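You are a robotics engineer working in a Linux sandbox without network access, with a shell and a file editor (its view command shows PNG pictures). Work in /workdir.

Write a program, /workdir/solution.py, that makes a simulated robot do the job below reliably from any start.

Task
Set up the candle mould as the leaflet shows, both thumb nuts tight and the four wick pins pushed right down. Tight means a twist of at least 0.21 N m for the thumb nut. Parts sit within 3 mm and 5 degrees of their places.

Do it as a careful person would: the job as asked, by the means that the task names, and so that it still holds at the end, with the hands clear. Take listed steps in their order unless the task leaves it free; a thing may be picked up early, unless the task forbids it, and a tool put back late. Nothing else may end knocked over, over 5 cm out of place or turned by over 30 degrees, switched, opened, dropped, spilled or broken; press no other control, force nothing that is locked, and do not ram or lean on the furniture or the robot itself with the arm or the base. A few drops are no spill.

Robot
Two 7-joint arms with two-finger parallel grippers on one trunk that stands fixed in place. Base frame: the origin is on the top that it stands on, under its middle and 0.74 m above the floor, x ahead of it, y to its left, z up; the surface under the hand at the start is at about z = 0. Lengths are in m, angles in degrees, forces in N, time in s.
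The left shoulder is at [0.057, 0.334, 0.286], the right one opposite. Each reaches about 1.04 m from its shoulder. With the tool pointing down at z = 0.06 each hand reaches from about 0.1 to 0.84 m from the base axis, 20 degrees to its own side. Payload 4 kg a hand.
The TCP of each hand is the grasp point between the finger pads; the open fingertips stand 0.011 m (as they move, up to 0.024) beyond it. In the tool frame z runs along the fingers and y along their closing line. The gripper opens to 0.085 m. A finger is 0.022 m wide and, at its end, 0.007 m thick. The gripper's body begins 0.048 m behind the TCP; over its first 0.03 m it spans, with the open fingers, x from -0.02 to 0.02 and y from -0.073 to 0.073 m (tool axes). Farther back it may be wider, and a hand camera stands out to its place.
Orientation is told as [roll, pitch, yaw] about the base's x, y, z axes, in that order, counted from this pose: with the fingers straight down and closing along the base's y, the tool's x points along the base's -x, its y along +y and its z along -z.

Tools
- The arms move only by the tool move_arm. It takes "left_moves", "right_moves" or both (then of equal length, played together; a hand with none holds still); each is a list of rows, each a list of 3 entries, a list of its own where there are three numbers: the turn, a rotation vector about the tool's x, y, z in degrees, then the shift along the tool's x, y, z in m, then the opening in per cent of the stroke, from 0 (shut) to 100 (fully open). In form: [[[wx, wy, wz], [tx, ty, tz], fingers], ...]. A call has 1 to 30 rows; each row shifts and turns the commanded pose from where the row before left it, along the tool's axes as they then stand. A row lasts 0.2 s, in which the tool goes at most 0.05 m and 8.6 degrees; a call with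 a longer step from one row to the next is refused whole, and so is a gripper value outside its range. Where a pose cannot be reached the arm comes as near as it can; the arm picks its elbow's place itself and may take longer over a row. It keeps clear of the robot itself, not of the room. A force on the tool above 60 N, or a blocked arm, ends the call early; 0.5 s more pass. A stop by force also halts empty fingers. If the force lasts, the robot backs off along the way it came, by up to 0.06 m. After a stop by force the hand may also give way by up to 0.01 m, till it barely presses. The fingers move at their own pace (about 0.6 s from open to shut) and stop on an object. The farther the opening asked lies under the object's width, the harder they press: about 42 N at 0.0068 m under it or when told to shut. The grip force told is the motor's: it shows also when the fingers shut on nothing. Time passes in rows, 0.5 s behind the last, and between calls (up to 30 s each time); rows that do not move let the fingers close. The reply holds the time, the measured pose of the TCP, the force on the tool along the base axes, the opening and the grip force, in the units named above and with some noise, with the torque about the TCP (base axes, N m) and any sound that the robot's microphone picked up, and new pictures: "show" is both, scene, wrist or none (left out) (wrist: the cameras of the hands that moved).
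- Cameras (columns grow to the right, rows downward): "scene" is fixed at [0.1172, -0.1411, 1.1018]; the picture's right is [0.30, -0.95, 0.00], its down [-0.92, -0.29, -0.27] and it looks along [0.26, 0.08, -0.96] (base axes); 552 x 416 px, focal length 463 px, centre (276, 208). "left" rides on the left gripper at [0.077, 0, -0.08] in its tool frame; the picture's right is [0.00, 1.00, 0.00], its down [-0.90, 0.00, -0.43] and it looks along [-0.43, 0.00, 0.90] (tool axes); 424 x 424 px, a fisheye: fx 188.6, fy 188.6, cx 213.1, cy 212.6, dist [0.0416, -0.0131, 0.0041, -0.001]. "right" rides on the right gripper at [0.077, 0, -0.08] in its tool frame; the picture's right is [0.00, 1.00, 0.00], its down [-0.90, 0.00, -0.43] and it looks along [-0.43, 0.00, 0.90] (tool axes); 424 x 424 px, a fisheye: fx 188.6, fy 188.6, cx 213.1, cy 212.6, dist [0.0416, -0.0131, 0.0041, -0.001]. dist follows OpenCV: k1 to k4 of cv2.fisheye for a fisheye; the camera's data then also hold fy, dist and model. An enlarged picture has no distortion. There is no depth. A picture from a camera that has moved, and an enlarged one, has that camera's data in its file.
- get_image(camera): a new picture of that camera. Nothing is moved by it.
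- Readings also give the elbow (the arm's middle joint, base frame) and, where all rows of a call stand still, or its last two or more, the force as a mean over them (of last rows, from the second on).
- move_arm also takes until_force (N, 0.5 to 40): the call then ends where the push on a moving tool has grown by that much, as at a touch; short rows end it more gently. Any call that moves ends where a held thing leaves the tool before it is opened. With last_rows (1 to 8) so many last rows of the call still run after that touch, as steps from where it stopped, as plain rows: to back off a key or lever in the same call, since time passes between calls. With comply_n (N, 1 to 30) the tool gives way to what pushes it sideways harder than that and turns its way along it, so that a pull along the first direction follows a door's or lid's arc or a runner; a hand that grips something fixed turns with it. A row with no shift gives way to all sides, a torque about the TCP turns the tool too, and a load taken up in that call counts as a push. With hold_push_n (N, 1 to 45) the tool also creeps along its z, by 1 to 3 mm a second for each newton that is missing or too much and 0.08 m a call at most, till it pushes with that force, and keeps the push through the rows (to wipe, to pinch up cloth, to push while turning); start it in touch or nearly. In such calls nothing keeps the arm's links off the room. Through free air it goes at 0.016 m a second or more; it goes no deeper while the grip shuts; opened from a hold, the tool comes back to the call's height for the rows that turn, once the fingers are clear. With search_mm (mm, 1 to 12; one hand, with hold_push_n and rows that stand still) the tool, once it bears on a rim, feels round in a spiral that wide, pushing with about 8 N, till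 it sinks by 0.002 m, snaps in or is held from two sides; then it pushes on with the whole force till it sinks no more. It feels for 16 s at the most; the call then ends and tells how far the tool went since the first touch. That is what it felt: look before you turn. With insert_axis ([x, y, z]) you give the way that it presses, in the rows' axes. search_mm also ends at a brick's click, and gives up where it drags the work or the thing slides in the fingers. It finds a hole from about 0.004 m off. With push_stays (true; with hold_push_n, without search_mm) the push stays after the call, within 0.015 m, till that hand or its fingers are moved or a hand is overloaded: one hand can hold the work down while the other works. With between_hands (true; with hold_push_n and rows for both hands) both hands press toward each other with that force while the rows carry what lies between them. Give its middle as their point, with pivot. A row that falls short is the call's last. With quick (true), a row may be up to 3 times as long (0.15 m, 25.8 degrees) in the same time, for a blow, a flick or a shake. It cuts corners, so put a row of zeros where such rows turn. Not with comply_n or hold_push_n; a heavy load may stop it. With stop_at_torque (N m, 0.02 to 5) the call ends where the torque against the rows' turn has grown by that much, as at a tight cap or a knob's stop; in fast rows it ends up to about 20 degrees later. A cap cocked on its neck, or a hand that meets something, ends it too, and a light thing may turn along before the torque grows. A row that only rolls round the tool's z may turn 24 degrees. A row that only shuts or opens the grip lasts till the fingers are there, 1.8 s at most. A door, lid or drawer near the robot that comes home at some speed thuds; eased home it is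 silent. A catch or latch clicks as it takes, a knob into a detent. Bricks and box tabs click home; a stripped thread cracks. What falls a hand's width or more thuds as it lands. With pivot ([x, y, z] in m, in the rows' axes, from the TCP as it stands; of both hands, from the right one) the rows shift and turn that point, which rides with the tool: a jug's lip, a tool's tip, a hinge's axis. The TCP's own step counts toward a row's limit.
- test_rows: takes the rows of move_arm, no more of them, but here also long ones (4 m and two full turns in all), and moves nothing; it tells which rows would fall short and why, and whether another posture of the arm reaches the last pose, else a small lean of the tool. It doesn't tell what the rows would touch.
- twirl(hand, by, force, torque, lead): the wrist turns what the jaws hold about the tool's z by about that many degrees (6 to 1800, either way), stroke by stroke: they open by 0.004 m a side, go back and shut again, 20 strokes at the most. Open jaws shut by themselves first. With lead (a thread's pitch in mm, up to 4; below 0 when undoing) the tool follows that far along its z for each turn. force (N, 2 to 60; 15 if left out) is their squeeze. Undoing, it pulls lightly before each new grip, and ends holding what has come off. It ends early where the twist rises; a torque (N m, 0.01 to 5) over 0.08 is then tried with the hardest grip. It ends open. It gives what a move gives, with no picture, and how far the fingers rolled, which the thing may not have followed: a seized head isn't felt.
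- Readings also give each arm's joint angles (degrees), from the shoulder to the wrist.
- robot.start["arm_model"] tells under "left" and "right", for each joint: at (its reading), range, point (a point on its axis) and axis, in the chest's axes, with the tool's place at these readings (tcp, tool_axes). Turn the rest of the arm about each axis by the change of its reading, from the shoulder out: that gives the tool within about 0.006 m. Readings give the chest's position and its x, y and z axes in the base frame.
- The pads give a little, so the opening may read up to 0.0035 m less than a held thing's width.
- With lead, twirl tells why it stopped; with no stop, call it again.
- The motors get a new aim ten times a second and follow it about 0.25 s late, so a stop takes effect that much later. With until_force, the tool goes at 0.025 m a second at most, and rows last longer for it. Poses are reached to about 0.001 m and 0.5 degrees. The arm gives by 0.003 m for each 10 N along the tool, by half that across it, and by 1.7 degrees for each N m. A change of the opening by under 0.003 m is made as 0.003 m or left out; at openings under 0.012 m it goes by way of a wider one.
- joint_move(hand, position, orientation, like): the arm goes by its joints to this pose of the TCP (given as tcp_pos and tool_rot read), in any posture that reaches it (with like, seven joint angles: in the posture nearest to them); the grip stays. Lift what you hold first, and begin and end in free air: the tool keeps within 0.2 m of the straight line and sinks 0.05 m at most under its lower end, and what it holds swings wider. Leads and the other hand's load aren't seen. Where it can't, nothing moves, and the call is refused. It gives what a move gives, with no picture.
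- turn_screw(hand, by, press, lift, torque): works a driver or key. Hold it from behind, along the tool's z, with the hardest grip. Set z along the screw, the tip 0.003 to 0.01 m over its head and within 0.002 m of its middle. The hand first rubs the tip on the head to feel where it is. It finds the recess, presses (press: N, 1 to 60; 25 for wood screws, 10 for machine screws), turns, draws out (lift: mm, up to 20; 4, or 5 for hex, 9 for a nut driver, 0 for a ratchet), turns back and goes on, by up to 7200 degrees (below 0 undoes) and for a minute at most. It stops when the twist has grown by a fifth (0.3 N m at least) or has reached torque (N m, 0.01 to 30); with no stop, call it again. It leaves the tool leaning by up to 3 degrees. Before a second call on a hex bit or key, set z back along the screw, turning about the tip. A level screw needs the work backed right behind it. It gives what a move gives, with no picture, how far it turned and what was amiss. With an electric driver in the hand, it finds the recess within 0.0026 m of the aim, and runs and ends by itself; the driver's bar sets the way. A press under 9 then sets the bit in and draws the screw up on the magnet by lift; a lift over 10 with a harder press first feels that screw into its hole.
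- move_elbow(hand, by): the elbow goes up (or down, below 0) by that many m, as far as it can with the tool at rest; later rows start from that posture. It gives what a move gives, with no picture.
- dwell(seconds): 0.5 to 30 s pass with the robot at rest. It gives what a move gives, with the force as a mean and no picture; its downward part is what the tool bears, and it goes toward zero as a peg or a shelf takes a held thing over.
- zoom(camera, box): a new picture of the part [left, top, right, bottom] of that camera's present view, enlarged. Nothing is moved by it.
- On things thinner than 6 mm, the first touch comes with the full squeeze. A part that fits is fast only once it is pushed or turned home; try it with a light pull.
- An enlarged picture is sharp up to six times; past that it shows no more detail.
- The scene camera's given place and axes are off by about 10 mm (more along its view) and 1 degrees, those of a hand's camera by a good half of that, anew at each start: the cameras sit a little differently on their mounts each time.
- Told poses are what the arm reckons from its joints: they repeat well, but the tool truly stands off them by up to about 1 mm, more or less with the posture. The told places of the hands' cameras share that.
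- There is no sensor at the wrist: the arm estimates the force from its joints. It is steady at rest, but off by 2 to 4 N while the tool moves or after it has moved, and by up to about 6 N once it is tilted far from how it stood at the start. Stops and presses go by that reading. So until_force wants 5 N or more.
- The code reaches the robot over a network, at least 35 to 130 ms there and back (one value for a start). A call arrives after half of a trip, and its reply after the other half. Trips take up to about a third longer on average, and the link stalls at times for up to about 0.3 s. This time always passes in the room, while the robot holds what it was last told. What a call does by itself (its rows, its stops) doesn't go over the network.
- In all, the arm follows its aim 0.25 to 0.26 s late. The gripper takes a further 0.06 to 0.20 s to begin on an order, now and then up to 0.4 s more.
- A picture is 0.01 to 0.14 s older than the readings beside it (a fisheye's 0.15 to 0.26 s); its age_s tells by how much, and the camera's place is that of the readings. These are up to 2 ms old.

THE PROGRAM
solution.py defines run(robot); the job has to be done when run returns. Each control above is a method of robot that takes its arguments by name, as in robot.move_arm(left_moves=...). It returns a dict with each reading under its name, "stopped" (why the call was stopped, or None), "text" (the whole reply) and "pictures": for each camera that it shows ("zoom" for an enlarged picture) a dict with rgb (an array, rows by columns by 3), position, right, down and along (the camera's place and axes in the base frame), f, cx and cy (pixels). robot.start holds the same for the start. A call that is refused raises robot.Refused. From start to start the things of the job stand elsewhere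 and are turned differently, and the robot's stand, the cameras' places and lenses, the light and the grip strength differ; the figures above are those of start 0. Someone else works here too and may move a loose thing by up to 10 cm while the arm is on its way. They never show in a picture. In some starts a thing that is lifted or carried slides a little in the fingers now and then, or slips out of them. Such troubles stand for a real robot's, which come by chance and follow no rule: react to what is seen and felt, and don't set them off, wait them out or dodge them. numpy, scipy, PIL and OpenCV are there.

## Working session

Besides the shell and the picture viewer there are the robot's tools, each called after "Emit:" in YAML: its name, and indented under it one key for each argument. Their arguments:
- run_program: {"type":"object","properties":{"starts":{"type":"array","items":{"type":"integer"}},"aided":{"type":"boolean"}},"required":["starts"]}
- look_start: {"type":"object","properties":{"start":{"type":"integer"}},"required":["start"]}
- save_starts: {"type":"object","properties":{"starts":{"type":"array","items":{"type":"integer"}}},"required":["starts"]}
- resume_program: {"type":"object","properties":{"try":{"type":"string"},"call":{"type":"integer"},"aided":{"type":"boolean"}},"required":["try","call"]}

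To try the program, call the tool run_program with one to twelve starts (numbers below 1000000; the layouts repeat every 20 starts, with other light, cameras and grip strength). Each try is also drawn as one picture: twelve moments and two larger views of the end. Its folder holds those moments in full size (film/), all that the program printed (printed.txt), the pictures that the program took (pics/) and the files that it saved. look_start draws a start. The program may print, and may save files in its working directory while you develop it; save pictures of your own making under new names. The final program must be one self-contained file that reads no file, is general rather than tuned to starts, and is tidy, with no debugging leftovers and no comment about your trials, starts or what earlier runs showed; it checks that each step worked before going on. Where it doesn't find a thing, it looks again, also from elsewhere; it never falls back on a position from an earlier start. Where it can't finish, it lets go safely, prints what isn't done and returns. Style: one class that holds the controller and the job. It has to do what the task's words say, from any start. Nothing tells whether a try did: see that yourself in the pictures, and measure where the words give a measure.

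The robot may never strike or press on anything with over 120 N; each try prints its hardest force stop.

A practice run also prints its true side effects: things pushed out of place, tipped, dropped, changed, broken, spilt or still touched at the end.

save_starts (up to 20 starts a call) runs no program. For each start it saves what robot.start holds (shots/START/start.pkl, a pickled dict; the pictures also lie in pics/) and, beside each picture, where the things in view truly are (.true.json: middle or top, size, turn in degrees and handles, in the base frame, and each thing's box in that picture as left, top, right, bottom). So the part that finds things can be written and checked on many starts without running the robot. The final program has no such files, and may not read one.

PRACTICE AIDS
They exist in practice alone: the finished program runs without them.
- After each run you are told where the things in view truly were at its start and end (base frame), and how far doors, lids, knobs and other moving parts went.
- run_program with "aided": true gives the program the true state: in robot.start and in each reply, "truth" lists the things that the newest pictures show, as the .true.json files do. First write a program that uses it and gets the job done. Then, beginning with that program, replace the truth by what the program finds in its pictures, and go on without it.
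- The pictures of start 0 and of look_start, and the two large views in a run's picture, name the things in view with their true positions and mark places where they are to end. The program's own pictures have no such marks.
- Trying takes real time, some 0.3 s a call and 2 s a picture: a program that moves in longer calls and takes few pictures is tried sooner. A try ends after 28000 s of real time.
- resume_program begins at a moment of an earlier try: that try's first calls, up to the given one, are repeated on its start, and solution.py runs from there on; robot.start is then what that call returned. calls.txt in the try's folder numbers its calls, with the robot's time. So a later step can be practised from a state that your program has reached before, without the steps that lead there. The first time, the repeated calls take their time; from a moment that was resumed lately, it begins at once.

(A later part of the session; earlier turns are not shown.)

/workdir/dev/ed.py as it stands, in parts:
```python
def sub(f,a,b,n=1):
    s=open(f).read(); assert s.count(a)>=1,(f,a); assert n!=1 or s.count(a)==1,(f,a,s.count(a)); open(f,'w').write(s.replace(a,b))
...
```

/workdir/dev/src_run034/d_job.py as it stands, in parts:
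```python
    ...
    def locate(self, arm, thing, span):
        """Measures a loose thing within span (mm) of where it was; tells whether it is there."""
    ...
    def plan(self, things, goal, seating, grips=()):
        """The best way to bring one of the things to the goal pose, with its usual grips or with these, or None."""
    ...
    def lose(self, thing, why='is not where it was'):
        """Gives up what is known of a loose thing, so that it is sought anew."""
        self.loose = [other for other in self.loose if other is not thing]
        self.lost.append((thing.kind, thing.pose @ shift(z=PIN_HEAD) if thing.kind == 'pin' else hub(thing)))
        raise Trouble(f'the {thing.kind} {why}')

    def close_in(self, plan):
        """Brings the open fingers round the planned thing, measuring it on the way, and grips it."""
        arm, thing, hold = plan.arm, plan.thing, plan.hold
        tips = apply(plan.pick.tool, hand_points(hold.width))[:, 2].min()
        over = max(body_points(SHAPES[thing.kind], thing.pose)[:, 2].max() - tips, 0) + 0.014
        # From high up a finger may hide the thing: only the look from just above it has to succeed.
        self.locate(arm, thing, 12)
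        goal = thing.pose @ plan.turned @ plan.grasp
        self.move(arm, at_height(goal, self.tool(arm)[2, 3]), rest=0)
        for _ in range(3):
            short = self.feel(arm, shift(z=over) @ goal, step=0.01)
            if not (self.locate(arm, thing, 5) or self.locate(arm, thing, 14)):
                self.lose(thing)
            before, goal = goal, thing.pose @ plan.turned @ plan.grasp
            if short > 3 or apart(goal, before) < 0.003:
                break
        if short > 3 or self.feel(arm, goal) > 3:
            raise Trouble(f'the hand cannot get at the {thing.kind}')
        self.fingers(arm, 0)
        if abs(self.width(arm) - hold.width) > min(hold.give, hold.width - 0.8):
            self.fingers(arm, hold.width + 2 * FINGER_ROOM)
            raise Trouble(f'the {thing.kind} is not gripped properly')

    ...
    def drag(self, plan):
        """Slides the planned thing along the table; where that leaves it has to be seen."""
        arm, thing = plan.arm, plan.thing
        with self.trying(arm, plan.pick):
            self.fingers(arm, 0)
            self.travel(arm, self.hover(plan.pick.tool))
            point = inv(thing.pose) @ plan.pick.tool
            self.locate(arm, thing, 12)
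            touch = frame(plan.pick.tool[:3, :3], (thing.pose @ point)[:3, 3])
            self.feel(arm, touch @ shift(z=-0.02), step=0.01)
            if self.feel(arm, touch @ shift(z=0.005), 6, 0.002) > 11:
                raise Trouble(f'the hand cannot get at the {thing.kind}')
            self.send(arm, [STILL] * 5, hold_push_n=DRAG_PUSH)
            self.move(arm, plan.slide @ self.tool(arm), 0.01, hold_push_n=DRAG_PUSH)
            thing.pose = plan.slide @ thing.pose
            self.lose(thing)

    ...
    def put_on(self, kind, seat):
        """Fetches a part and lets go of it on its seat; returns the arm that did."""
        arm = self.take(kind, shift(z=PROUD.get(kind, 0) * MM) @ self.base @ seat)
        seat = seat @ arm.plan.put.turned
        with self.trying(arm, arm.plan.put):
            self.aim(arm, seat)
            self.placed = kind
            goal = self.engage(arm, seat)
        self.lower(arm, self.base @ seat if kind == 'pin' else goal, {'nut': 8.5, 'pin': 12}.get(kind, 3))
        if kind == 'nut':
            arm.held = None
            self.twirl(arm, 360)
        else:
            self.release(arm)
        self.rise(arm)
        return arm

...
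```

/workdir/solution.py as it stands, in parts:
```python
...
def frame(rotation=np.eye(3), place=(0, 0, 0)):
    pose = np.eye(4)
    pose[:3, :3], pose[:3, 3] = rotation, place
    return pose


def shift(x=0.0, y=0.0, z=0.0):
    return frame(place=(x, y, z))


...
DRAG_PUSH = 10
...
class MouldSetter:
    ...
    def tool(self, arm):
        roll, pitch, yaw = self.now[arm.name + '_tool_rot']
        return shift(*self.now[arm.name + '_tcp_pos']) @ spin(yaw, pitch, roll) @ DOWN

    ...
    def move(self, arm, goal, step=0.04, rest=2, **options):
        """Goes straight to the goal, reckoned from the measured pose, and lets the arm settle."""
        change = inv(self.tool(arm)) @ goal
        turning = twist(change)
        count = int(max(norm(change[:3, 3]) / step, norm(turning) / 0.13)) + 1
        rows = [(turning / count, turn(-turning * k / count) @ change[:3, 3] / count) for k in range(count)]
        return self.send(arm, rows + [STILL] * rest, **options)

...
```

```bash
cd /workdir && sed -n 130,456p src/c_control.py
```

```text
    def call(self, control, **arguments):
        try:
            reply = getattr(self.robot, control)(**arguments)
        except self.robot.Refused as refusal:
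            raise Trouble(f'{control} was refused: {refusal}') from None
        self.now.update(reply)
        return reply

    def tool(self, arm):
        roll, pitch, yaw = self.now[arm.name + '_tool_rot']
        return shift(*self.now[arm.name + '_tcp_pos']) @ spin(yaw, pitch, roll) @ DOWN

    def width(self, arm):
        return self.now[arm.name + '_width'] / MM

    def joints(self, arm):
        return np.radians(self.now[arm.name + '_joint angles'])

    # -------------------------------------------------------- kinematics

    def describe_arm(self, name, side):
        model, lens = self.now['arm_model'][name], self.now['pictures'][name]
        arm = Bag(name=name, side=side, parked=False, held=None, plan=None, opening=85.0,
                  lens=Bag(f=lens['f'], centre=np.array([lens['cx'], lens['cy']]) - 0.5, dist=lens['dist']),
                  at=np.radians(model['at']), limits=np.radians(model['range']),
                  points=np.array(model['point']) + self.now['chest position'],
                  axes=unit(np.array(model['axis'])))
        arm.cross = np.cross(np.eye(3), arm.axes[:, None])
        arm.tool = self.tool(arm)
        arm.mount = inv(arm.tool) @ camera_pose(lens)
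        return arm

    @staticmethod
    def forward(arm, joints):
        """The tool's pose, and a point on each joint's axis with that axis."""
        angles = (joints - arm.at)[:, None, None]
        turns = np.eye(3) + np.sin(angles) * arm.cross + (1 - np.cos(angles)) * arm.cross @ arm.cross
        rotation, place = np.eye(3), np.zeros(3)
        points, axes = np.zeros((7, 3)), np.zeros((7, 3))
        for k in range(7):
            points[k], axes[k] = rotation @ arm.points[k] + place, rotation @ arm.axes[k]
            rotation = rotation @ turns[k]
            place = points[k] - rotation @ arm.points[k]
        return frame(rotation, place) @ arm.tool, points, axes

    def posture(self, arm, pose):
        """Elbow-up joint angles for the pose, or None where it isn't well within reach."""
        def angle(start, end, axis):
            return np.arctan2(np.cross(start, end) @ axis, start @ end)

        upper, fore = 0.421, 0.314
        wrist = apply(pose, (0, 0, -WRIST))
        aim = wrist - arm.points[1]
        if not 0.255 < norm(aim) < 0.722:
            return None
        for _ in range(3):
            reach = min(norm(aim), upper + fore - MM)
            rise = np.arccos((upper ** 2 + reach ** 2 - fore ** 2) / (2 * upper * reach))
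            bend = np.arccos((reach ** 2 - upper ** 2 - fore ** 2) / (2 * upper * fore))
            joints = np.array([np.arctan2(aim[1], aim[0]) * arm.axes[0, 2],
                               np.arccos(unit(aim)[2]) - rise, 0, bend, 0, 0, 0])
            straight, points, axes = self.forward(arm, joints)
            aim = aim + wrist - apply(straight, (0, 0, -WRIST))
        hinge = unit(np.cross(straight[:3, 2], pose[:3, 2]))
        joints[4:6] = angle(axes[5], hinge, axes[4]), angle(straight[:3, 2], pose[:3, 2], hinge)
        bent, _, axes = self.forward(arm, joints)
        joints[6] = angle(bent[:3, 0], pose[:3, 0], axes[6])
        spare = np.array([10, 5, 0, 2, 60, 3, 8]) * DEG
        free = ((joints > arm.limits[:, 0] + spare) & (joints < arm.limits[:, 1] - spare)).all()
        return joints if free and mast_gap(points[3], pose) > 0.1 else None

    # ---------------------------------------------------------- the room

    def assembly(self, further=0):
        """The shapes of the mould as far as it is built, or so many steps further, in the base's frame."""
        return group('base') + [(SHAPES[kind], seat_pose(kind, place)) for kind, place in STEPS[:len(self.built) + further]]

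    def stages(self):
        """What the mould may look like, since a part that was let go on it may or may not be there."""
        return [self.assembly()] + [self.assembly(1)] * bool(self.placed and not self.busy_arm())

    def scene(self):
        """Every known part that rests somewhere, with its pose."""
        parts = bodies(self.loose)
        if self.base is not None:
            parts += [(form, self.base @ place) for form, place in self.assembly()]
        return parts

    @contextmanager
    def leaving_out(self, things):
        """Treats these loose things as gone for a while."""
        loose = self.loose
        self.loose = [thing for thing in loose if all(thing is not other for other in things)]
        try:
            yield
        finally:
            self.loose = loose

    def stand(self):
        """Outlines of the robot's own mast and of the feet of its arms."""
        def post(x, y, radius, top):
            return np.vstack([circle(x, z, radius)[::4, :3] for z in (0, top)]) * MM + (0, y * MM, 0)

        feet = [post(*arm.points[0, :2] / MM, 50, 350) for arm in self.arms]
        block = corners(shape((174, 50, 111)), shift(-0.013))
        return feet + [block, post(0, 0, 50, 35), post(-5, 0, 20, 900), post(-65, 0, 45, 900)]

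    def height_map(self, goal=None):
        """Heights of all measured things, but for the rod that a part is to go on at the goal."""
        heights = np.zeros(MAP_SIZE, np.float32)
        parts = [(form, pose) for form, pose in self.scene()
                 if goal is None or form is not SHAPES['rod'] or apart(pose, goal) > MM]
        for points in self.stand() + [body_points(form, pose) for form, pose in parts]:
            raise_map(heights, points, points[:, 2].max())
        if self.leaflet is not None:
            back, side, _ = np.moveaxis(apply(inv(self.leaflet), MAP_POINTS) / MM, 2, 0)
            # Farther to the right, the leaflets of other kits may lean along the same line.
            leaning = (abs(side) < 214) | (side < -400)
            heights = np.maximum(heights, leaning * np.clip((back + 3) * 1.85, 0, 272) * MM)
        if self.wall is not None:
            heights[apply(inv(self.wall), MAP_POINTS)[..., 0] > -0.015] = 2.0
        return heights.astype(np.float32)

    @staticmethod
    def hover(pose, hang=0.0):
        """The pose lifted till the fingers, or a load that hangs so far below, pass over the parts."""
        return at_height(pose, max(pose[2, 3] + 0.03, SAFE_HEIGHT + max(hang, 0.025)))

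    def way_is_free(self, arm, start, end, points, heights):
        """Tells whether the points, which ride on the tool, pass over the heights in a joint move."""
        pose, chain, _ = self.forward(arm, start)
        least_gap, way = min(0.085, mast_gap(chain[3], pose) - 0.01), np.linspace(start, end, 34)[1:-1]
        for joints in way.reshape(4, 8, 7).swapaxes(0, 1).reshape(-1, 7)[::-1]:
            pose, chain, _ = self.forward(arm, joints)
            if not is_clear(heights, apply(pose, points)) or mast_gap(chain[3], pose) < least_gap:
                return False
        return True

    def route(self, arm, goal, detour):
        """The fewest postures by way of which the arm gets freely to the goal; a detour has one at least."""
        start, end = self.joints(arm), self.posture(arm, goal)
        if end is None:
            raise Trouble(f'a pose is out of reach of the {arm.name} arm')
        stops = []
        for (out, height), part in product(STOPS, (0.5, 0, 1, 0.25, 0.75)):
            stops.append(self.posture(arm, shift(arm.points[1, 0] + out, arm.points[1, 1], height) @ spin(180) @ DOWN))
            stops[-1][[0, 6]] = (start + part * (end - start))[[0, 6]]
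        lifts = [self.posture(arm, shift(z=rise) @ pose) for rise in (0.06, 0.12) for pose in (self.tool(arm), goal)]
        stops += [joints for joints in lifts if joints is not None]
        stops.sort(key=lambda joints: np.random.rand() if detour else norm(joints - start) + norm(joints - end))
        heights, points = self.height_map(), hand_points(self.width(arm))[::3]
        if arm.held:
            points = np.vstack([points, body_points(SHAPES[arm.held.kind], arm.held.in_hand)])
        for margin, clutter_margin in ((14, 14), (4, 4), (2, -16), (-6, -40)):
            grown = np.maximum(widen(heights, margin), widen(self.clutter, clutter_margin))
            unreached, routes = dict(enumerate(stops)), [[start]]
            for route in routes:
                if len(route) > detour and self.way_is_free(arm, route[-1], end, points, grown):
                    return route[1:] + [end]
                for k, joints in list(unreached.items()):
                    if self.way_is_free(arm, route[-1], joints, points, grown):
                        routes.append(route + [unreached.pop(k)])
        raise Trouble(f'there is no free way for the {arm.name} arm')

    # ------------------------------------------------------------ motion

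    def check_grip(self, arm):
        """Notes where the held part has gone if it has slipped out: perhaps on to its seat."""
        thing, tool = arm.held, self.tool(arm)
        if thing and (self.width(arm) < max(thing.width - 6, 0.8) or 'left the tool' in (self.now['stopped'] or '')):
            arm.held = None
            if arm.plan.spot is None and apart(tool, arm.plan.put.tool) < 0.04:
                self.placed = thing.kind
            self.lost.append((thing.kind, shift(*tool[:2, 3], 0.012)))
            raise Trouble(f'the {thing.kind} has slipped out')

    def send(self, arm, rows, **options):
        """Plays rows of turn and shift; returns why they were stopped, or None."""
        rows = [[np.degrees(turning).tolist(), list(map(float, way)), arm.opening / 0.85]
                for turning, way in rows]
        for first in range(0, len(rows), 30):
            reply = self.call('move_arm', **{arm.name + '_moves': rows[first:first + 30]}, **options)
            self.check_grip(arm)
            if 'blocked' in (reply['stopped'] or ''):
                raise Trouble(f'the {arm.name} arm is blocked')
            if reply['stopped']:
                return reply['stopped']
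        return None

    def move(self, arm, goal, step=0.04, rest=2, **options):
        """Goes straight to the goal, reckoned from the measured pose, and lets the arm settle."""
        change = inv(self.tool(arm)) @ goal
        turning = twist(change)
        count = int(max(norm(change[:3, 3]) / step, norm(turning) / 0.13)) + 1
        rows = [(turning / count, turn(-turning * k / count) @ change[:3, 3] / count) for k in range(count)]
        return self.send(arm, rows + [STILL] * rest, **options)

    def feel(self, arm, goal, force=9, step=0.005):
        """Goes slowly toward the goal and stops at a touch; returns how far it stays short (mm)."""
        self.move(arm, goal, step, until_force=force)
        return norm(self.tool(arm)[:3, 3] - goal[:3, 3]) / MM

    def fingers(self, arm, opening):
        arm.opening = float(np.clip(opening, 0, 85))
        self.send(arm, [STILL])

    def glide(self, arm, end, goal=None, halvings=3):
        """Moves the joints evenly to the end posture, in pieces where the robot wants that; tells if it could."""
        start = self.joints(arm)
        poses = np.array([self.forward(arm, joints)[0] for joints in np.linspace(start, end, 15)])
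        path, goal = poses[:, :3, 3], poses[-1] if goal is None else goal
        bulge = norm(path - np.linspace(path[0], path[-1], 15), axis=1).max()
        if bulge < 0.16 and path[:, 2].min() > path[[0, -1], 2].min() - 0.04:
            orientation = Rotation.from_matrix((goal @ DOWN)[:3, :3]).as_euler('xyz', degrees=True)
            with suppress(self.robot.Refused):
                self.now.update(self.robot.joint_move(hand=arm.name, position=goal[:3, 3].tolist(),
                                                      orientation=orientation.tolist(), like=np.degrees(end).tolist()))
                arm.parked = False
                self.check_grip(arm)
                if self.now['stopped']:
                    raise Trouble(f'the {arm.name} arm was stopped on its way')
                return True
        return halvings > 0 and self.glide(arm, (start + end) / 2, None, halvings - 1) \
            and self.glide(arm, end, goal, halvings - 1)

    def swing(self, arm, goal):
        """Goes by the joints to a pose in free air."""
        for detour in (False, True):
            *stops, end = self.route(arm, goal, detour)
            if all(self.glide(arm, joints) for joints in stops) and self.glide(arm, end, goal):
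                return self.call('dwell', seconds=0.5)
        raise Trouble(f'the {arm.name} arm refuses the way')

    def park(self, arm):
        """Turns the arm aside, along the wall and high above the table; where it can't, draws it in."""
        shoulder = shift(*arm.points[1, :2], 0.42)
        aside = frame(self.bench[:3, :3]) @ shift(y=0.26 * arm.side)
        for place in () if arm.parked else (aside, shift(0.15, 0, 0.01), shift(0.1, -0.12 * arm.side, 0.01)):
            with suppress(Trouble):
                self.swing(arm, shoulder @ place @ spin(180) @ DOWN)
                arm.parked = place is aside
                return

    def travel(self, arm, goal):
        self.park(self.arms[arm is self.arms[0]])
        self.swing(arm, goal)

    def go_over(self, spot, views=()):
        """Brings an open hand upright over this spot, for a view unlike the given ones; returns its arm."""
        heights, options = widen(np.maximum(self.height_map(), self.clutter), 12), []
        for arm, yaw, tilt in product(self.arms, range(0, 360, 30), (0, -20, -40)):
            pose = self.hover(shift(*spot[:2, 3]) @ spin(yaw, tilt) @ DOWN)
            low, high = self.posture(arm, shift(z=-0.04) @ pose), self.posture(arm, pose)
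            if low is not None and high is not None and is_clear(heights, apply(pose, hand_points(85))):
                cost = abs(high - self.joints(arm)).max() + abs(high[6]) + arm.parked - tilt
                cost += sum(max(0, 0.12 - apart(pose @ arm.mount, view.pose)) * 200 for view in views)
                options.append((cost, arm, pose))
        if not options:
            raise Trouble('no hand can get over a place')
        _, arm, pose = min(options, key=lambda option: option[0])
        self.travel(arm, pose)
        self.fingers(arm, 85)
        return arm

    def rise(self, arm):
        """Lifts the hand straight up to where it can travel."""
        here = self.tool(arm)
        hang = here[2, 3] - underside(arm.held.kind, here @ arm.held.in_hand) if arm.held else 0
        if here[2, 3] < SAFE_HEIGHT + max(hang, 0.025) - 0.005:
            self.move(arm, shift(z=0.02) @ here, step=0.01, rest=0)
            self.move(arm, self.hover(here, hang), step=0.03, rest=0)

    # ----------------------------------------------------------- looking

    def view(self, arm, box=None):
        """The hand camera's whole picture, or an enlarged one of the box."""
        if box is None:
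            picture = self.robot.get_image(camera=arm.name)['pictures'][arm.name]
        else:
            picture = self.robot.zoom(camera=arm.name, box=box)['pictures']['zoom']
        view = make_view(picture, self.tool(arm) @ arm.mount)
        view.tool, view.boxes = self.tool(arm), finger_boxes(self.width(arm))
        view.dist = arm.lens.dist if box is None else None
        return view

    def zoom(self, arm, points, pad):
        """An enlarged picture of the points and of pad (m) round them."""
        points = np.atleast_2d(points)
        eye = Bag(pose=self.tool(arm) @ arm.mount, **vars(arm.lens))
        pixels = project(eye, points)
        border = pad * eye.f / norm(points - eye.pose[:3, 3], axis=1).min()
        limit = 0.9 * eye.centre.min()
        low = np.clip(pixels.min(0) - border, eye.centre - limit, eye.centre + limit)
        high = np.clip(pixels.max(0) + border, eye.centre - limit, eye.centre + limit)
        half = np.clip((high - low).max() / 2, 30, 150)
        middle = np.clip((low + high) / 2, eye.centre - limit + half, eye.centre + limit - half)
        return self.view(arm, np.rint([*(middle - half), *(middle + half)]).astype(int).tolist())

    def calibrate(self, arm):
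        """Finds how the camera really sits on the hand from its views of the finger pads; tells if it did."""
        shots = []
        for opening in (85, 51):
            self.fingers(arm, opening)
            self.call('dwell', seconds=0.5)
            pads = finger_pads(self.width(arm))
            points = body_points(pads, np.eye(4))
            for side in (-1, 1):
                view = self.zoom(arm, apply(self.tool(arm), points[points[:, 1] * side > 0]), 0.011)
                view.boxes = None
                shots.append((view, pads))
        self.fingers(arm, 85)

        def sights(offset):
            return [sight(view, [(pads, view.tool @ offset)], view.tool @ offset) for view, pads in shots]

        rough = search(sights(np.eye(4)), np.array([16, 16, 28, 0, 0, 0]) * UNITS, np.array([1, 1, 2, 1, 1, 1]) * UNITS)
        fits = []
        for seam in (0, -1.55, 1.55):
            offset = rough @ shift(y=seam * MM)
            for _ in range(2):
                found = fit(sights(offset), np.array([8, 8, 12, 0.7, 0.7, 0.7]) * UNITS, offset)
                offset = offset @ found.change
            fits.append((found.match, offset))
        match, offset = max(fits, key=lambda pair: pair[0])
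        if match > 0.6:
            arm.mount = inv(offset) @ arm.mount
        return match > 0.8
```

```bash
cd /workdir && grep -l "drag" runs/*/log.txt | head -20; for f in $(grep -l "drag" runs/*/log.txt); do echo $f; grep -A6 -E "> *drag|drag *\(" $f | grep -i "locate" | head -6 | cut -c1-170; done 2>/dev/null | head -50; sed -n 1,60p dev/tail.py
```

```text
runs/022_start150/log.txt
runs/022_start151/log.txt
runs/022_start154/log.txt
runs/029_start280/log.txt
runs/029_start281/log.txt
runs/029_start287/log.txt
runs/032_start301/log.txt
runs/032_start304/log.txt
runs/034_start323/log.txt
runs/034_start327/log.txt
runs/022_start150/log.txt
runs/022_start151/log.txt
runs/022_start154/log.txt
runs/029_start280/log.txt
runs/029_start281/log.txt
runs/029_start287/log.txt
runs/032_start301/log.txt
runs/032_start304/log.txt
runs/034_start323/log.txt
runs/034_start327/log.txt


# ---- development only
import pickle, time, traceback, sys, os
_count=[0]; _t0=time.time(); SAVE=True
_logf=[]
def log(*a):
    if not _logf: _logf.append(open('log.txt','w'))
    print(*a,file=_logf[0],flush=True)
np.set_printoptions(precision=1,suppress=True,linewidth=200)
def P(p): return f"{p[:3,3]*1000}{twist(p)/DEG}"
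_truth={}
def _note(r):
    T=r.get('truth')
    if T is not None:
        _truth['last']=T
        for t in T:
            if 'nut' in t['name'] and not _truth.get('nut'): _truth['nut']=1; log('NUT',t)
def _logcall(control,kw,r):
    a=kw.get('hand') or ('left' if 'left_moves' in kw else 'right' if 'right_moves' in kw else None)
    if a:
        extra=[l for l in r['text'].split('\n') if not l.startswith(('left','right','chest','time_s','stopped','truth','stops so'))]
        opts=' '.join(f'{k[:5]}={v}' for k,v in kw.items() if k not in('left_moves','right_moves','hand','position','orientation','like'))
        log(f"      #{_count[0]} t{r['time_s']:.0f} {control[:5]} {a[0]} {opts} {np.array(r[a+'_tcp_pos'])*1000} {np.array(r[a+'_tool_rot'])} F{np.array(r[a+'_force'])} T{np.round(np.array(r[a+'_wrist_torque'])*100).astype(int)} w{r[a+'_width']*1000:.1f} g{r[a+'_gripper_force']:.0f}",(r['stopped'] or '').replace('the force on the tool changed by as much as was asked','TOUCH').split('; the commanded')[0][:130],*[e[:400] for e in extra])
class _Spy:
    def __init__(s,r): s._r=r
    def __getattr__(s,k):
        f=getattr(s._r,k)
        if k in('start','Refused'): return f
        def g(**kw):
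            if time.time()-_t0>MAXREAL[0]: raise SystemExit('real time is up')
            try: r=f(**kw)
            except Exception as e: log('      REFUSED',k,str(e)[:300]); raise
            _count[0]+=1; _note(r); _logcall(k,kw,r)
            if k in('zoom','get_image'):
                for p in r['pictures'].values(): _truth['pic']=p
            return r
        return g
MAXREAL=[9000]
_view=MouldSetter.view
def _v(self,*a,**k):
    v=_view(self,*a,**k); v.n=_count[0]; v.pic=_truth['pic']; return v
MouldSetter.view=_v
_chart=MouldSetter.chart; _mc=make_chart; _raw=[]
def make_chart(whole,tiles,limbs):
    _raw.append(([dict(pic=v.pic,pose=v.pose,tool=v.tool,boxes=v.boxes,dist=v.dist) for v in [whole]+tiles],limbs))
    if SAVE: pickle.dump(_raw[-1],open(f'chart{_count[0]:04d}.pkl','wb'))
    _raw.clear(); return _mc(whole,tiles,limbs)
_measure=measure; _quiet=[0]
def _pack(views): return [dict(pic=v.pic,pose=v.pose,tool=v.tool,boxes=v.boxes,dist=v.dist) for v in views]
def _kind(f): return [k for k in SHAPES if SHAPES[k] is f][0]
def _draw(views,parts,screens,name):
    ims=[]
    for v in views:
        im=((v.rgb[:,:,::-1]/255.)**.7*255).astype(np.uint8).copy()
        s=parts and sight(v,parts,parts[0][1],screens)
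        if s and len(s.points):
            uv,n,_=edge_pixels(s,np.eye(4)); off,w=find_edges(v,uv,n,2.)
            for u,o,ww in zip(uv,off,w): cv2.circle(im,tuple(int(a) for a in u*16),8,(0,255,0) if ww>0 and abs(o)<1.3 else (0,0,255),-1,cv2.LINE_AA,4)
        ims.append(im)
```

```bash
cd /workdir && sed -n 60,140p dev/tail.py | cut -c1-220; grep -n -A8 "drag" runs/034_start323/log.txt | grep -v "#" | cut -c1-180 | head -50
```

```text
        ims.append(im)
    cv2.imwrite(name,np.hstack(ims))
def measure(views,parts,pivot,sigmas,spans=None,screens=()):
    r=_measure(views,parts,pivot,sigmas,spans,screens)
    if not _quiet[0]:
        who=sys._getframe(1).f_code.co_name.replace('<genexpr>','locate_base')
        log(f"    fit {who} {_kind(parts[0][0])} #{views[0].n} {P(inv(pivot)@r.pose)} m{r.match:.2f} n{r.count}")
        if SAVE and _truth.get('drawn')!=views[0].n:
            _truth['drawn']=views[0].n
            _draw(views,[(f,r.pose@p) for f,p in parts],screens,f'f{views[0].n:04d}.jpg')
            if r.match<.7 or who=='inspect': pickle.dump((_pack(views),[(_kind(f),p) for f,p in parts],pivot,r.pose,[(_kind(f),p) for f,p in screens]),open(f'f{views[0].n:04d}.pkl','wb'))
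    return r
_identify=identify
def identify(view,kind,place,floor,screens):
    views=[view]
    _quiet[0]+=1; t=time.process_time()
    try: b=_identify(view,kind,place,floor,screens)
    finally: _quiet[0]-=1
    log(f'    identify {kind} #{views[0].n} at {place*1000} floor {floor*1000:.0f} cpu {time.process_time()-t:.0f}',b and f'{hub(b)[:3,3]*1000} lean {lean(b.pose):.0f} askew {b.askew} m{b.match:.2f} n{b.count}')
    _draw(views,b and [(SHAPES[kind],b.pose)],screens,f'i{views[0].n:04d}.jpg')
    pickle.dump((_pack(views),kind,place,[(_kind(f),p) for f,p in screens],_truth.get('last'),floor),open(f'i{views[0].n:04d}.pkl','wb'))
    return b
_tri=triangulate
def triangulate(views,thing,screens):
    p0=thing.pose.copy(); _truth['drawn']=views[0].n; ok=_tri(views,thing,screens)
    log(f'    triangulate {thing.kind} #{views[0].n} {ok} {hub(thing)[:3,3]*1000} lean {lean(thing.pose):.0f}')
    _draw(views,[(SHAPES[thing.kind],thing.pose)],screens,f't{views[0].n:04d}.jpg')
    pickle.dump((_pack(views),thing.kind,p0,[(_kind(f),p) for f,p in screens],_truth.get('last')),open(f't{views[0].n:04d}.pkl','wb')); return ok
_ps=pin_swing
def pin_swing(views,head):
    r=_ps(views,head); view=views[-1]; log(f'    pin_swing #{view.n} {r:.1f} singles',*[round(float(_ps([v],head)),1) for v in views]); pickle.dump((_pack(views),head),open(f'p{view.n:04d}.pkl','wb')); head=view.tool@hea
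    im=view.rgb[:,:,::-1].copy(); cv2.circle(im,tuple(int(x) for x in project(view,apply(head@spin(0,r),(0,0,-PIN_HEAD)))),6,(0,0,255),1); cv2.imwrite(f'p{view.n:04d}.jpg',im)
    return r
def _wrap(name,show=None,quiet=False):
    f=getattr(MouldSetter,name)
    def g(self,*a,**k):
        t=time.process_time(); _quiet[0]+=quiet
        try: r=f(self,*a,**k)
        except Exception as e:
            log(f'!! {name}: {type(e).__name__} {e}' if type(e) is RuntimeError else traceback.format_exc()); raise
        finally: _quiet[0]-=quiet
        if show:
            try: log(f'  {name} {time.process_time()-t:.0f}s',show(self,r,*a))
            except Exception: log(traceback.format_exc())
        return r
    setattr(MouldSetter,name,g)
def _state(s):
    d={k:v for k,v in s.__dict__.items() if k not in('robot','now','arms','failed')}
    d.update(clutter=s.clutter.astype(np.float16),arms=[(a.mount,a.parked,a.opening,a.held) for a in s.arms],now={k:v for k,v in s.now.items() if k not in('pictures','truth')})
    pickle.dump(d,open(f'state{_count[0]:04d}.pkl','wb'))
def _plan(p): return f"{p.arm.name} DRAG {p.thing.kind} cost {p.cost} {P(p.pick.tool)} by {p.slide[:3,3]*1000}" if p and p.hold is None else p and f"{p.arm.name} cost {p.cost:.1f} pick {p.pick.cost:.1f} put {p.put.cost:.
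def _things(s): return ' '.join(f"{t.kind[:3]}{hub(t)[:2,3]*1000}{getattr(t,'evidence',0):.2f}"+'*'*t.askew for t in s.loose)
_wrap('take_stock',lambda s,r,c:f"{len(c)} charts base {s.base is not None and P(s.base)} "+_things(s))
_wrap('first_look',lambda s,r:P(s.bench))
_wrap('calibrate',lambda s,r,a:f'{r} {P(a.mount)}')
_wrap('choose',lambda s,r,*a:_plan(r))
for _n in ('fetch','aim','press','tighten','take','go_over','set_down','survey','locate_base','persist','travel','withdraw'): _wrap(_n)
_wrap('seek',lambda s,r,k,near:f'{k} {near[:3,3]*1000} missing {k!="base" and s.missing(k)}')
_wrap('suspects',lambda s,r,c,k,a:f'{k} {a} '+' '.join(str(np.rint(p[:3,3]*1000).astype(int))+f'{lean(p):.0f}' for p in r[:10]))
_wrap('look_ahead',lambda s,r:''); _wrap('plan_drag',lambda s,r,t:_plan(r)); _wrap('check_hold')
_wrap('twirl',lambda s,r,a,*b:f'{b} {r}')
_wrap('inspect',lambda s,r,a,k,seat:f'{k} {r is not None and P(inv(s.base@seat)@r)}')
_wrap('lower',lambda s,r,a,goal,d:a.held.kind+P(inv(goal)@s.tool(a)@a.held.in_hand))
_wrap('line_up',lambda s,r,a,goal,d:f'{a.held.kind} {s.offsets(a,goal).ravel()}')
_wrap('engage',lambda s,r,a,seat:f'{a.held.kind} nudge {P(inv(s.base@seat)@r)} at {s.offsets(a,r).ravel()}')
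_wrap('find_base',lambda s,r,c:f'{r} {s.base is not None and P(s.base)}')
_wrap('install',lambda s,r,k,x:(_state(s),f'=========== {k} {x} done at call {_count[0]}, t {s.now["time_s"]:.0f}, real {time.time()-_t0:.0f} cpu {time.process_time():.0f}')[1])
def _hush(f):
    def g(*a,**k):
        _quiet[0]+=1
        try: return f(*a,**k)
        finally: _quiet[0]-=1
    return g
confirm=_hush(confirm); fit_leaflet=_hush(fit_leaflet); find_furniture=_hush(find_furniture)
import ctypes,gc
def _trim(): gc.collect(); ctypes.CDLL('libc.so.6').malloc_trim(0)
_sv=MouldSetter.survey
def _survey(s,*a):
    r=_sv(s,*a); _state(s); _trim(); return r
MouldSetter.survey=_survey
_sk=MouldSetter.seek; MAXSEEK=[14]
361:  plan_drag 1s left DRAG plate cost -5.475486158186769 [ 307.6 -173.2   38.2][  73.7 -162.8  -19.4] by [  0.3 -80.    0. ]
362-  choose 1s left DRAG plate cost -5.475486158186769 [ 307.6 -173.2   38.2][  73.7 -162.8  -19.4] by [  0.3 -80.    0. ]
--
392:  plan_drag 1s right DRAG plate cost 5.332395575146188 [313.9 -63.1  28.6][ 49.1 172.7  -0. ] by [-18.3  77.9   0. ]
393-  choose 1s right DRAG plate cost 5.332395575146188 [313.9 -63.1  28.6][ 49.1 172.7  -0. ] by [-18.3  77.9   0. ]
--
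418:  plan_drag 1s left DRAG plate cost 5.2688684577513225 [303.5  16.1  38.3][  -5.6 -179.2    4.5] by [-28.8  74.6   0. ]
419-  choose 1s left DRAG plate cost 5.2688684577513225 [303.5  16.1  38.3][  -5.6 -179.2    4.5] by [-28.8  74.6   0. ]
--
447:  plan_drag 0s left DRAG plate cost 5.390472262335963 [281.7  84.8  39.9][  86.4 -148.5  -21.8] by [ -3.6 -79.9   0. ]
448-  choose 1s left DRAG plate cost 5.390472262335963 [281.7  84.8  39.9][  86.4 -148.5  -21.8] by [ -3.6 -79.9   0. ]
--
462:  plan_drag 1s right DRAG plate cost 5.570248868553547 [278.5  89.3  40.4][  18.9 -173.4    0.8] by [ -3.6 -79.9   0. ]
463-  choose 1s right DRAG plate cost 5.570248868553547 [278.5  89.3  40.4][  18.9 -173.4    0.8] by [ -3.6 -79.9   0. ]
--
480:  plan_drag 1s left DRAG plate cost 8.49106141899255 [279.3  87.3  40.2][  47.2 -167.2   -8.4] by [ -3.6 -79.9   0. ]
481-  choose 1s left DRAG plate cost 8.49106141899255 [279.3  87.3  40.2][  47.2 -167.2   -8.4] by [ -3.6 -79.9   0. ]
--
498:  plan_drag 0s right DRAG plate cost 8.699540595628925 [278.6  92.6  40.1][ -24.7 -173.2   14.6] by [ -3.6 -79.9   0. ]
499-  choose 1s right DRAG plate cost 8.699540595628925 [278.6  92.6  40.1][ -24.7 -173.2   14.6] by [ -3.6 -79.9   0. ]
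--
516:  plan_drag 0s left DRAG plate cost 11.777588587177531 [279.5  94.5  39.6][ -53.3 -166.7   23.4] by [ -3.6 -79.9   0. ]
517-  choose 1s left DRAG plate cost 11.777588587177531 [279.5  94.5  39.6][ -53.3 -166.7   23.4] by [ -3.6 -79.9   0. ]
```

```bash
cd /workdir && for f in $(grep -l "DRAG" runs/*/log.txt); do echo $f; grep -A12 "choose.*DRAG" $f | grep -E "choose|fit locate|!! persist" | cut -c1-140 | head -24; done | head -90
```

```text
runs/023_start150/log.txt
  choose left DRAG bar cost 15.481714522140399 [346.1 507.7  36.2][168.8  45.2 -22.2] by [-120.     0.1    0. ]
    fit locate bar #93 [-0.1  0.2 -0.6][-0.1  0.1 -0.2] m0.91 n519
  choose left DRAG bar cost 10.738526841157213 [231.8 504.4  37.2][156.3  72.9 -20.6] by [-120.     0.9    0. ]
    fit locate bar #131 [ 1.3  1.8 -1.7][-0.   0.   0.1] m0.92 n784
runs/023_start151/log.txt
  choose left DRAG plate cost -22.429633027791144 [561.  409.5  37.7][  90.  -155.9   -0. ] by [120.   -0.1   0. ]
    fit locate plate #92 [-0.1  0.3 -0.6][ 0.8 -0.1 -0.1] m0.88 n1569
  choose left DRAG plate cost 17.173524757899425 [431.2 409.8  38.3][  76.1 -163.1   -0. ] by [-120.     0.5    0. ]
    fit locate plate #130 [ 0.7  1.  -1.6][ 0.3 -0.2 -0.1] m0.91 n1804
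runs/023_start154/log.txt
  choose left DRAG plate cost -5.974539529959839 [342.4  79.8  50.9][  0. 165.   0.] by [ 66.  188.8   0. ]
    fit locate plate #113 [ 0.8  0.5 -1.4][-2.9 -0.7 -0.1] m0.97 n1122
runs/023_start155/log.txt
  choose left DRAG bar cost 31.704349307893516 [673.2 533.8  34.9][ 35.2 131.2 -14.6] by [-120.     0.3    0. ]
    fit locate bar #104 [-0.2 -0.4  0.4][ 0.  -0.2 -0.1] m0.80 n466
  choose left DRAG bar cost -18.39800366378188 [572.3 524.7  36.7][ 46.7 128.3 -19.3] by [120.   -1.6   0. ]
    fit locate bar #142 [-0.1 -1.8 -0.3][-0.  -0.6 -0.1] m0.86 n570
runs/023_start156/log.txt
  choose left DRAG pin cost 29.30054295195971 [538.4 452.1  31.3][139.3  80.4 -37.3] by [ -59.7 -104.1    0. ]
    fit locate pin #196 [-0.9 -2.9  0.1][ 0. -0. -0.] m0.50 n87
runs/024_start203/log.txt
  choose 5s left DRAG plate cost -1.4973591341926944 [312.4  46.3  37.7][  0. 180.   0.] by [ -5.7 199.9   0. ]
    fit locate plate #354 [ 0.1  0.2 -0.4][-0.5  0.   0.2] m0.90 n1506
runs/025_start164/log.txt
  choose 3s left DRAG plate cost -0.7544421326721968 [185.3 -71.   43. ][155.  -76.5  32.7] by [  11.3 -199.7    0. ]
    fit locate plate #112 [-0.5  0.3  2.4][-1.3 -0.  -0.1] m0.97 n1212
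runs/025_start171/log.txt
  choose 2s left DRAG plate cost -6.392856354147273 [ 311.8 -156.5   48. ][-51.8 147.4   2.5] by [  21.7 -158.5    0. ]
    fit locate plate #121 [0.5 0.3 0.5][ 1.6 -0.2  0. ] m0.96 n1785
runs/026_start228/log.txt
  choose 1s left DRAG bar cost 6.479632650388087 [524.8 -73.4  42. ][ -4.5 179.9  -0.7] by [-14.  279.7   0. ]
    fit locate bar #532 [ 2.9  2.7 -7.3][ 0.  -0.3 -0.7] m0.78 n716
runs/027_start277/log.txt
  choose 1s left DRAG bar cost -5.527279093207753 [350.6 528.7  34.4][ 117.3 -136.4    0.3] by [113.7 -38.4   0. ]
    fit locate bar #886 [ 0.2  0.1 -0.2][ 0.4 -0.2  0.1] m0.76 n728
runs/029_start280/log.txt
  choose 3s left DRAG bar cost -1.7890519395053959 [449.4  93.2  46.6][-176.8   13.3   23.3] by [ -4.9 199.9   0. ]
    fit locate bar #548 [-1.6 11.6  7.6][0.3 1.  0.3] m0.61 n518
    fit locate bar #548 [-4.6 12.4  6. ][0.3 0.6 0.1] m0.58 n495
    fit locate bar #548 [-8.9 12.6  4.7][ 0.3  0.  -0.1] m0.62 n463
runs/029_start281/log.txt
  choose 2s left DRAG bar cost 5.539623222234358 [497.4  77.6  47.4][ 73.5 128.4 -23.2] by [ -2. 280.   0.]
    fit locate bar #664 [ 6.1 -8.2  2.3][ 0.   0.2 -0.2] m0.46 n606
    fit locate bar #664 [ 2.8 -8.6  0.7][ 0.  -0.7  0.1] m0.42 n448
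    fit locate bar #664 [-5.1 -8.5  1.8][-0.  -0.2 -0.1] m0.46 n569
  choose 2s left DRAG bar cost 10.53962322223436 [497.4  77.6  47.4][136.3 -78.   43. ] by [ -2. 280.   0.]
    fit locate bar #676 [ -4.2 -13.5   1.4][ 0.  -0.1 -1.6] m0.53 n312
    fit locate bar #676 [ -6.8 -11.6   2.2][ 0.  -0.1 -1.6] m0.55 n292
    fit locate bar #676 [ 0.8 -2.1 -0.5][ 0.  -0.  -3.9] m0.35 n240
  choose 2s right DRAG bar cost 12.298466058176329 [498.6  71.2  47.7][-139.   -80.9  -37.2] by [ -2. 280.   0.]
    fit locate bar #691 [ 0.3 -4.2 -0.3][ 0.   0.  -1.3] m0.32 n36
    fit locate bar #691 [ 0.  -1.8  0.1][ 0.  -0.  -1.7] m0.20 n2
    fit locate bar #691 [-2.1 -6.   0. ][ 0.  -0.  -1.1] m0.30 n29
runs/029_start287/log.txt
  choose 3s left DRAG bar cost -0.6089567244137801 [443.8  74.2  49. ][-174.4   26.5   22.9] by [ -9.6 199.8   0. ]
    fit locate bar #547 [-1.6  0.7 -1.3][-0.2  0.5 -0.3] m0.66 n486
    fit locate bar #547 [ 6.7  1.5 -2.1][-0.1  0.9 -0.3] m0.54 n418
    fit locate bar #547 [-1.8  0.3 -1.7][-0.2  0.4 -0.4] m0.64 n409
runs/032_start301/log.txt
runs/032_start304/log.txt
  choose 5s right DRAG bar cost 3.7230051703492872 [206.6 270.4  40.3][-175.6    3.6   39. ] by [-67.7  42.7   0. ]
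    fit locate bar #807 [ 0.1 -0.8 -0.5][-0.   0.1 -0.1] m0.91 n450
    fit locate bar #807 [ 0.1 -0.7 -0.4][-0.   0.  -0.1] m0.84 n386
    fit locate bar #807 [ 0.1 -0.9 -0.6][-0.   0.1 -0.1] m0.86 n431
runs/034_start323/log.txt
  choose 1s left DRAG plate cost -5.475486158186769 [ 307.6 -173.2   38.2][  73.7 -162.8  -19.4] by [  0.3 -80.    0. ]
    fit locate plate #393 [ 1.1 -1.2 -0.8][-0.3 -0.4  0. ] m0.83 n1777
    fit locate plate #393 [ 1.6 -1.7 -2.2][-0.7 -0.7  0.1] m0.73 n1469
    fit locate plate #393 [ 2.3 -1.8 -1.6][-1.1 -0.7  0.1] m0.70 n1329
  choose 1s right DRAG plate cost 5.332395575146188 [313.9 -63.1  28.6][ 49.1 172.7  -0. ] by [-18.3  77.9   0. ]
    fit locate plate #434 [ 0.4 -0.2 -0.8][ 0.2 -0.   0. ] m0.88 n1751
    fit locate plate #434 [-0.5 -0.6 -2. ][-0.6  0.4 -0.1] m0.76 n1341
    fit locate plate #434 [ 0.2 -0.3 -1.3][ 0.   0.2 -0. ] m0.78 n1403
  choose 1s left DRAG plate cost 5.2688684577513225 [303.5  16.1  38.3][  -5.6 -179.2    4.5] by [-28.8  74.6   0. ]
    fit locate plate #476 [ 0.1 -1.2 -0.9][-1.1 -0.1  0. ] m0.90 n1558
    fit locate plate #476 [-0.7 -1.9 -2.1][-1.7  0.4 -0.2] m0.76 n1171
    fit locate plate #476 [-0.1 -1.6 -1.5][-1.3  0.2 -0.1] m0.81 n1272
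  choose 1s left DRAG plate cost 5.390472262335963 [281.7  84.8  39.9][  86.4 -148.5  -21.8] by [ -3.6 -79.9   0. ]
    fit locate plate #514 [ 0.3 -0.3 -1. ][-0.2  0.1 -0.1] m0.87 n1638
    fit locate plate #514 [ 0.2 -0.3 -1. ][-0.2  0.3 -0.2] m0.69 n1290
    fit locate plate #514 [ 0.3 -0.4 -1.1][-0.3 -0.2  0.1] m0.78 n1167
  choose 1s right DRAG plate cost 5.570248868553547 [278.5  89.3  40.4][  18.9 -173.4    0.8] by [ -3.6 -79.9   0. ]
    fit locate plate #530 [-13.8   4.4  -6.4][-2.5  0.4  0.7] m0.46 n772
    fit locate plate #530 [-12.3   4.   -5.6][-2.3  0.4  0.7] m0.48 n686
    fit locate plate #530 [-12.3   5.   -7.1][-2.6  0.4  0.7] m0.41 n642
  choose 1s left DRAG plate cost 8.49106141899255 [279.3  87.3  40.2][  47.2 -167.2   -8.4] by [ -3.6 -79.9   0. ]
    fit locate plate #546 [-11.9   5.7  -7.5][-3.2  0.5  1.3] m0.46 n818
    fit locate plate #546 [-11.8   4.6  -6.5][-3.   0.5  1.3] m0.47 n759
    fit locate plate #546 [-11.4   7.2  -7.9][-3.2  0.4  1.4] m0.44 n681
```

```bash
cd /workdir && python - <<'E'
exec(open('dev/ed.py').read())
sub(D,"""            self.locate(arm, thing, 12)
            touch = frame(""","""            if not self.locate(arm, thing, 12):
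                self.lose(thing)
            touch = frame(""")
sub(D,"""            self.move(arm, plan.slide @ self.tool(arm), 0.01, hold_push_n=DRAG_PUSH)
            thing.pose = plan.slide @ thing.pose
""","""            with suppress(Trouble):
                self.move(arm, plan.slide @ self.tool(arm), 0.01, hold_push_n=DRAG_PUSH)
            thing.pose = shift(*(self.tool(arm) - touch)[:2, 3]) @ thing.pose
""")
sub(D,"{'nut': 8.5, 'pin': 12}.get(kind, 3)","{'bar': 5, 'nut': 8.5, 'pin': 12}.get(kind, 3)")
E
sed -n 255,282p src/d_job.py; sh build.sh && timeout 550 python dev/mock.py 019_start132 1 0.1 | tail -3; wc solution.py; python -m pyflakes solution.py 2>&1 | head
```

```text
                if thing and lean(thing.pose) <= steepest and all(norm((hub(thing) - pose)[:3, 3]) > 0.011 for pose in taken):
                    self.loose.append(thing)
                    taken.append(hub(thing))
                    self.clutter[around(hub(thing), 0.025)] = 0
        return len(self.loose) > before

    def follow_leaflet(self, charts):
        """Measures the leaflet anew, since a long part may push it as it falls."""
        if self.leaflet is not None:
            found = fit_leaflet(charts, self.leaflet, (30, 20, 0, 0, 0, 4))
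            if found.match > 0.75 and found.count > 100:
                self.leaflet = found.pose

    def seek(self, kind, near):
        """Looks for the mould or for a missing part, first where it was last and then ever farther off."""
        self.looked_at = []
        if kind not in (*LONG, 'base') and self.examine(kind, [near]):
            return
        charts, self.looked_at = [], []
        stations = sorted(STATIONS, key=lambda station: apart(self.bench @ shift(*station[1:]), near))
        stack = [body_points(form, self.base @ place) for form, place in self.assembly()[1:]]
        for _ in self.tour(charts, stations):
            del charts[:-6]
            if kind in LONG:
                charts[-1].seen &= past_outlines(charts[-1], stack)
            if len(charts) > 1:
                if kind in LONG:
                    self.follow_leaflet(charts)
!! ('nut', 137.5) the nut does not get tight
 r1   r0   r0   r1  
built 18 {'locate': 50, 'look_in_hand': 80, '<genexpr>': 68, 'inspect': 32, 'identify': 1}
  2213  14442 117062 solution.py
python3.13: No module named pyflakes
```

```bash
cd /workdir && grep -n -B12 -A3 "bar sticks" runs/034_start324/log.txt | grep -v "^.*fit " | cut -c1-200 | head -40
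```

```text
572-  engage 0s bar nudge [0. 0. 0.][-0.  0.  0.] at [-0.2 -0.3 12.4 -0.4 -0.2 16.4]
573-      #599 t889 move_ r until=7 [275.   18.  172.2] [ -0.4  11.5 -99. ] F[-0.4 -0.7 -3.5] T[-8 12 21] w19.9 g27 stopped in row 6 (right hand): TOUCH
575-      #601 t890 move_ r until=12 [274.6  18.  172.2] [  0.   11.7 -98.9] F[-0.2 -0.1 -3.7] T[-1 13 15] w19.9 g26 stopped in row 3 (right hand): TOUCH
577-      #603 t892 move_ r  [274.7  18.  172.1] [ -0.1  11.6 -99. ] F[-1.  -1.4  3.2] T[-7 22 13] w19.9 g27 
578-      #604 t894 move_ r until=12 [274.5  17.2 172. ] [ -0.2  12.3 -98.9] F[-1.   0.7 -2.7] T[-41   2  25] w19.9 g27 stopped in row 3 (right hand): TOUCH
580-      #606 t896 move_ r  [275.   17.7 172. ] [ -0.2  12.3 -99.1] F[-1.9 -0.4  3.4] T[-37   5  12] w19.9 g27 
581-      #607 t897 move_ r until=12 [275.   17.6 171.9] [ -0.1  12.9 -99.1] F[-0.7  0.  -3.5] T[-13  -9  25] w19.9 g26 stopped in row 3 (right hand): TOUCH
583-      #609 t899 move_ r until=14 [274.9  18.  199.3] [  0.1  13.3 -99. ] F[-0.5  0.1 -5.7] T[-3  2 10] w19.9 g26 
584:!! lower: RuntimeError the bar sticks above its seat
585:!! install: RuntimeError the bar sticks above its seat
586-      #610 t901 move_ r  [275.   17.4 219.2] [ -0.2  13.6 -99. ] F[ 0.2 -1.  -4.2] T[ 12 -19  17] w19.9 g27 
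587-      #611 t901 move_ r  [274.8  17.4 229.5] [  0.1  13.1 -98.9] F[-0.2 -1.1 -4.7] T[ 16 -17  26] w19.9 g27 
588-      #612 t903 joint r  [176.3  33.4 247. ] [ -0.1  10.1 -98.9] F[ 0.2 -0.1 -5.3] T[10 -8 43] w19.9 g27 
--
602-  engage 0s bar nudge [-0.  0.  0.][ 0. -0. -0.] at [ 0.6 -0.1 14.9 -0.3  0.1 14. ]
603-      #627 t917 move_ r until=7 [274.8  16.9 171.7] [ -0.2  13.3 -98.9] F[ 0.2 -1.3 -3.2] T[ 9 11 28] w19.9 g26 stopped in row 6 (right hand): TOUCH
605-      #629 t918 move_ r until=12 [274.8  16.7 171.6] [ -0.2  13.8 -99. ] F[ 0.7 -1.4 -3.4] T[24  3 25] w19.9 g27 stopped in row 3 (right hand): TOUCH
607-      #631 t920 move_ r  [274.8  17.2 171.5] [ -0.2  13.7 -99. ] F[-0.2 -1.8  3.4] T[ 7 10 25] w19.9 g27 
608-      #632 t922 move_ r until=12 [274.7  17.2 171.4] [  0.1  14.1 -99. ] F[-0.2 -0.4 -3.1] T[24 -4 18] w19.9 g27 stopped in row 3 (right hand): TOUCH
610-      #634 t924 move_ r  [274.8  17.4 171.4] [  0.1  14.  -99.1] F[-1.2 -1.4  3.7] T[ 9 -4 24] w19.9 g27 
611-      #635 t925 move_ r until=12 [274.7  17.1 171.2] [ -0.2  14.8 -99.1] F[ 0.2 -1.7 -2.3] T[14  5 25] w19.9 g26 stopped in row 3 (right hand): TOUCH
613-      #637 t928 move_ r until=14 [274.9  17.2 199.8] [  0.   15.3 -99. ] F[-0.6  0.4 -5.9] T[-16 -18  20] w19.9 g27 
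614:!! lower: RuntimeError the bar sticks above its seat
615:!! install: RuntimeError the bar sticks above its seat
616-      #638 t928 move_ r  [274.9  16.9 219.3] [  0.   15.3 -98.9] F[-0.2 -0.4 -4.7] T[ 3 11 22] w19.9 g27 
617-      #639 t929 move_ r  [275.2  18.2 230.6] [  0.   15.3 -99. ] F[-0.6 -0.5 -5.7] T[  2 -14  20] w19.9 g27 
618-      #640 t931 joint r  [373.7   2.  246.4] [  0.    9.9 -99.1] F[-0.8 -1.1 -4.2] T[ -1 -13  38] w19.9 g27 
```

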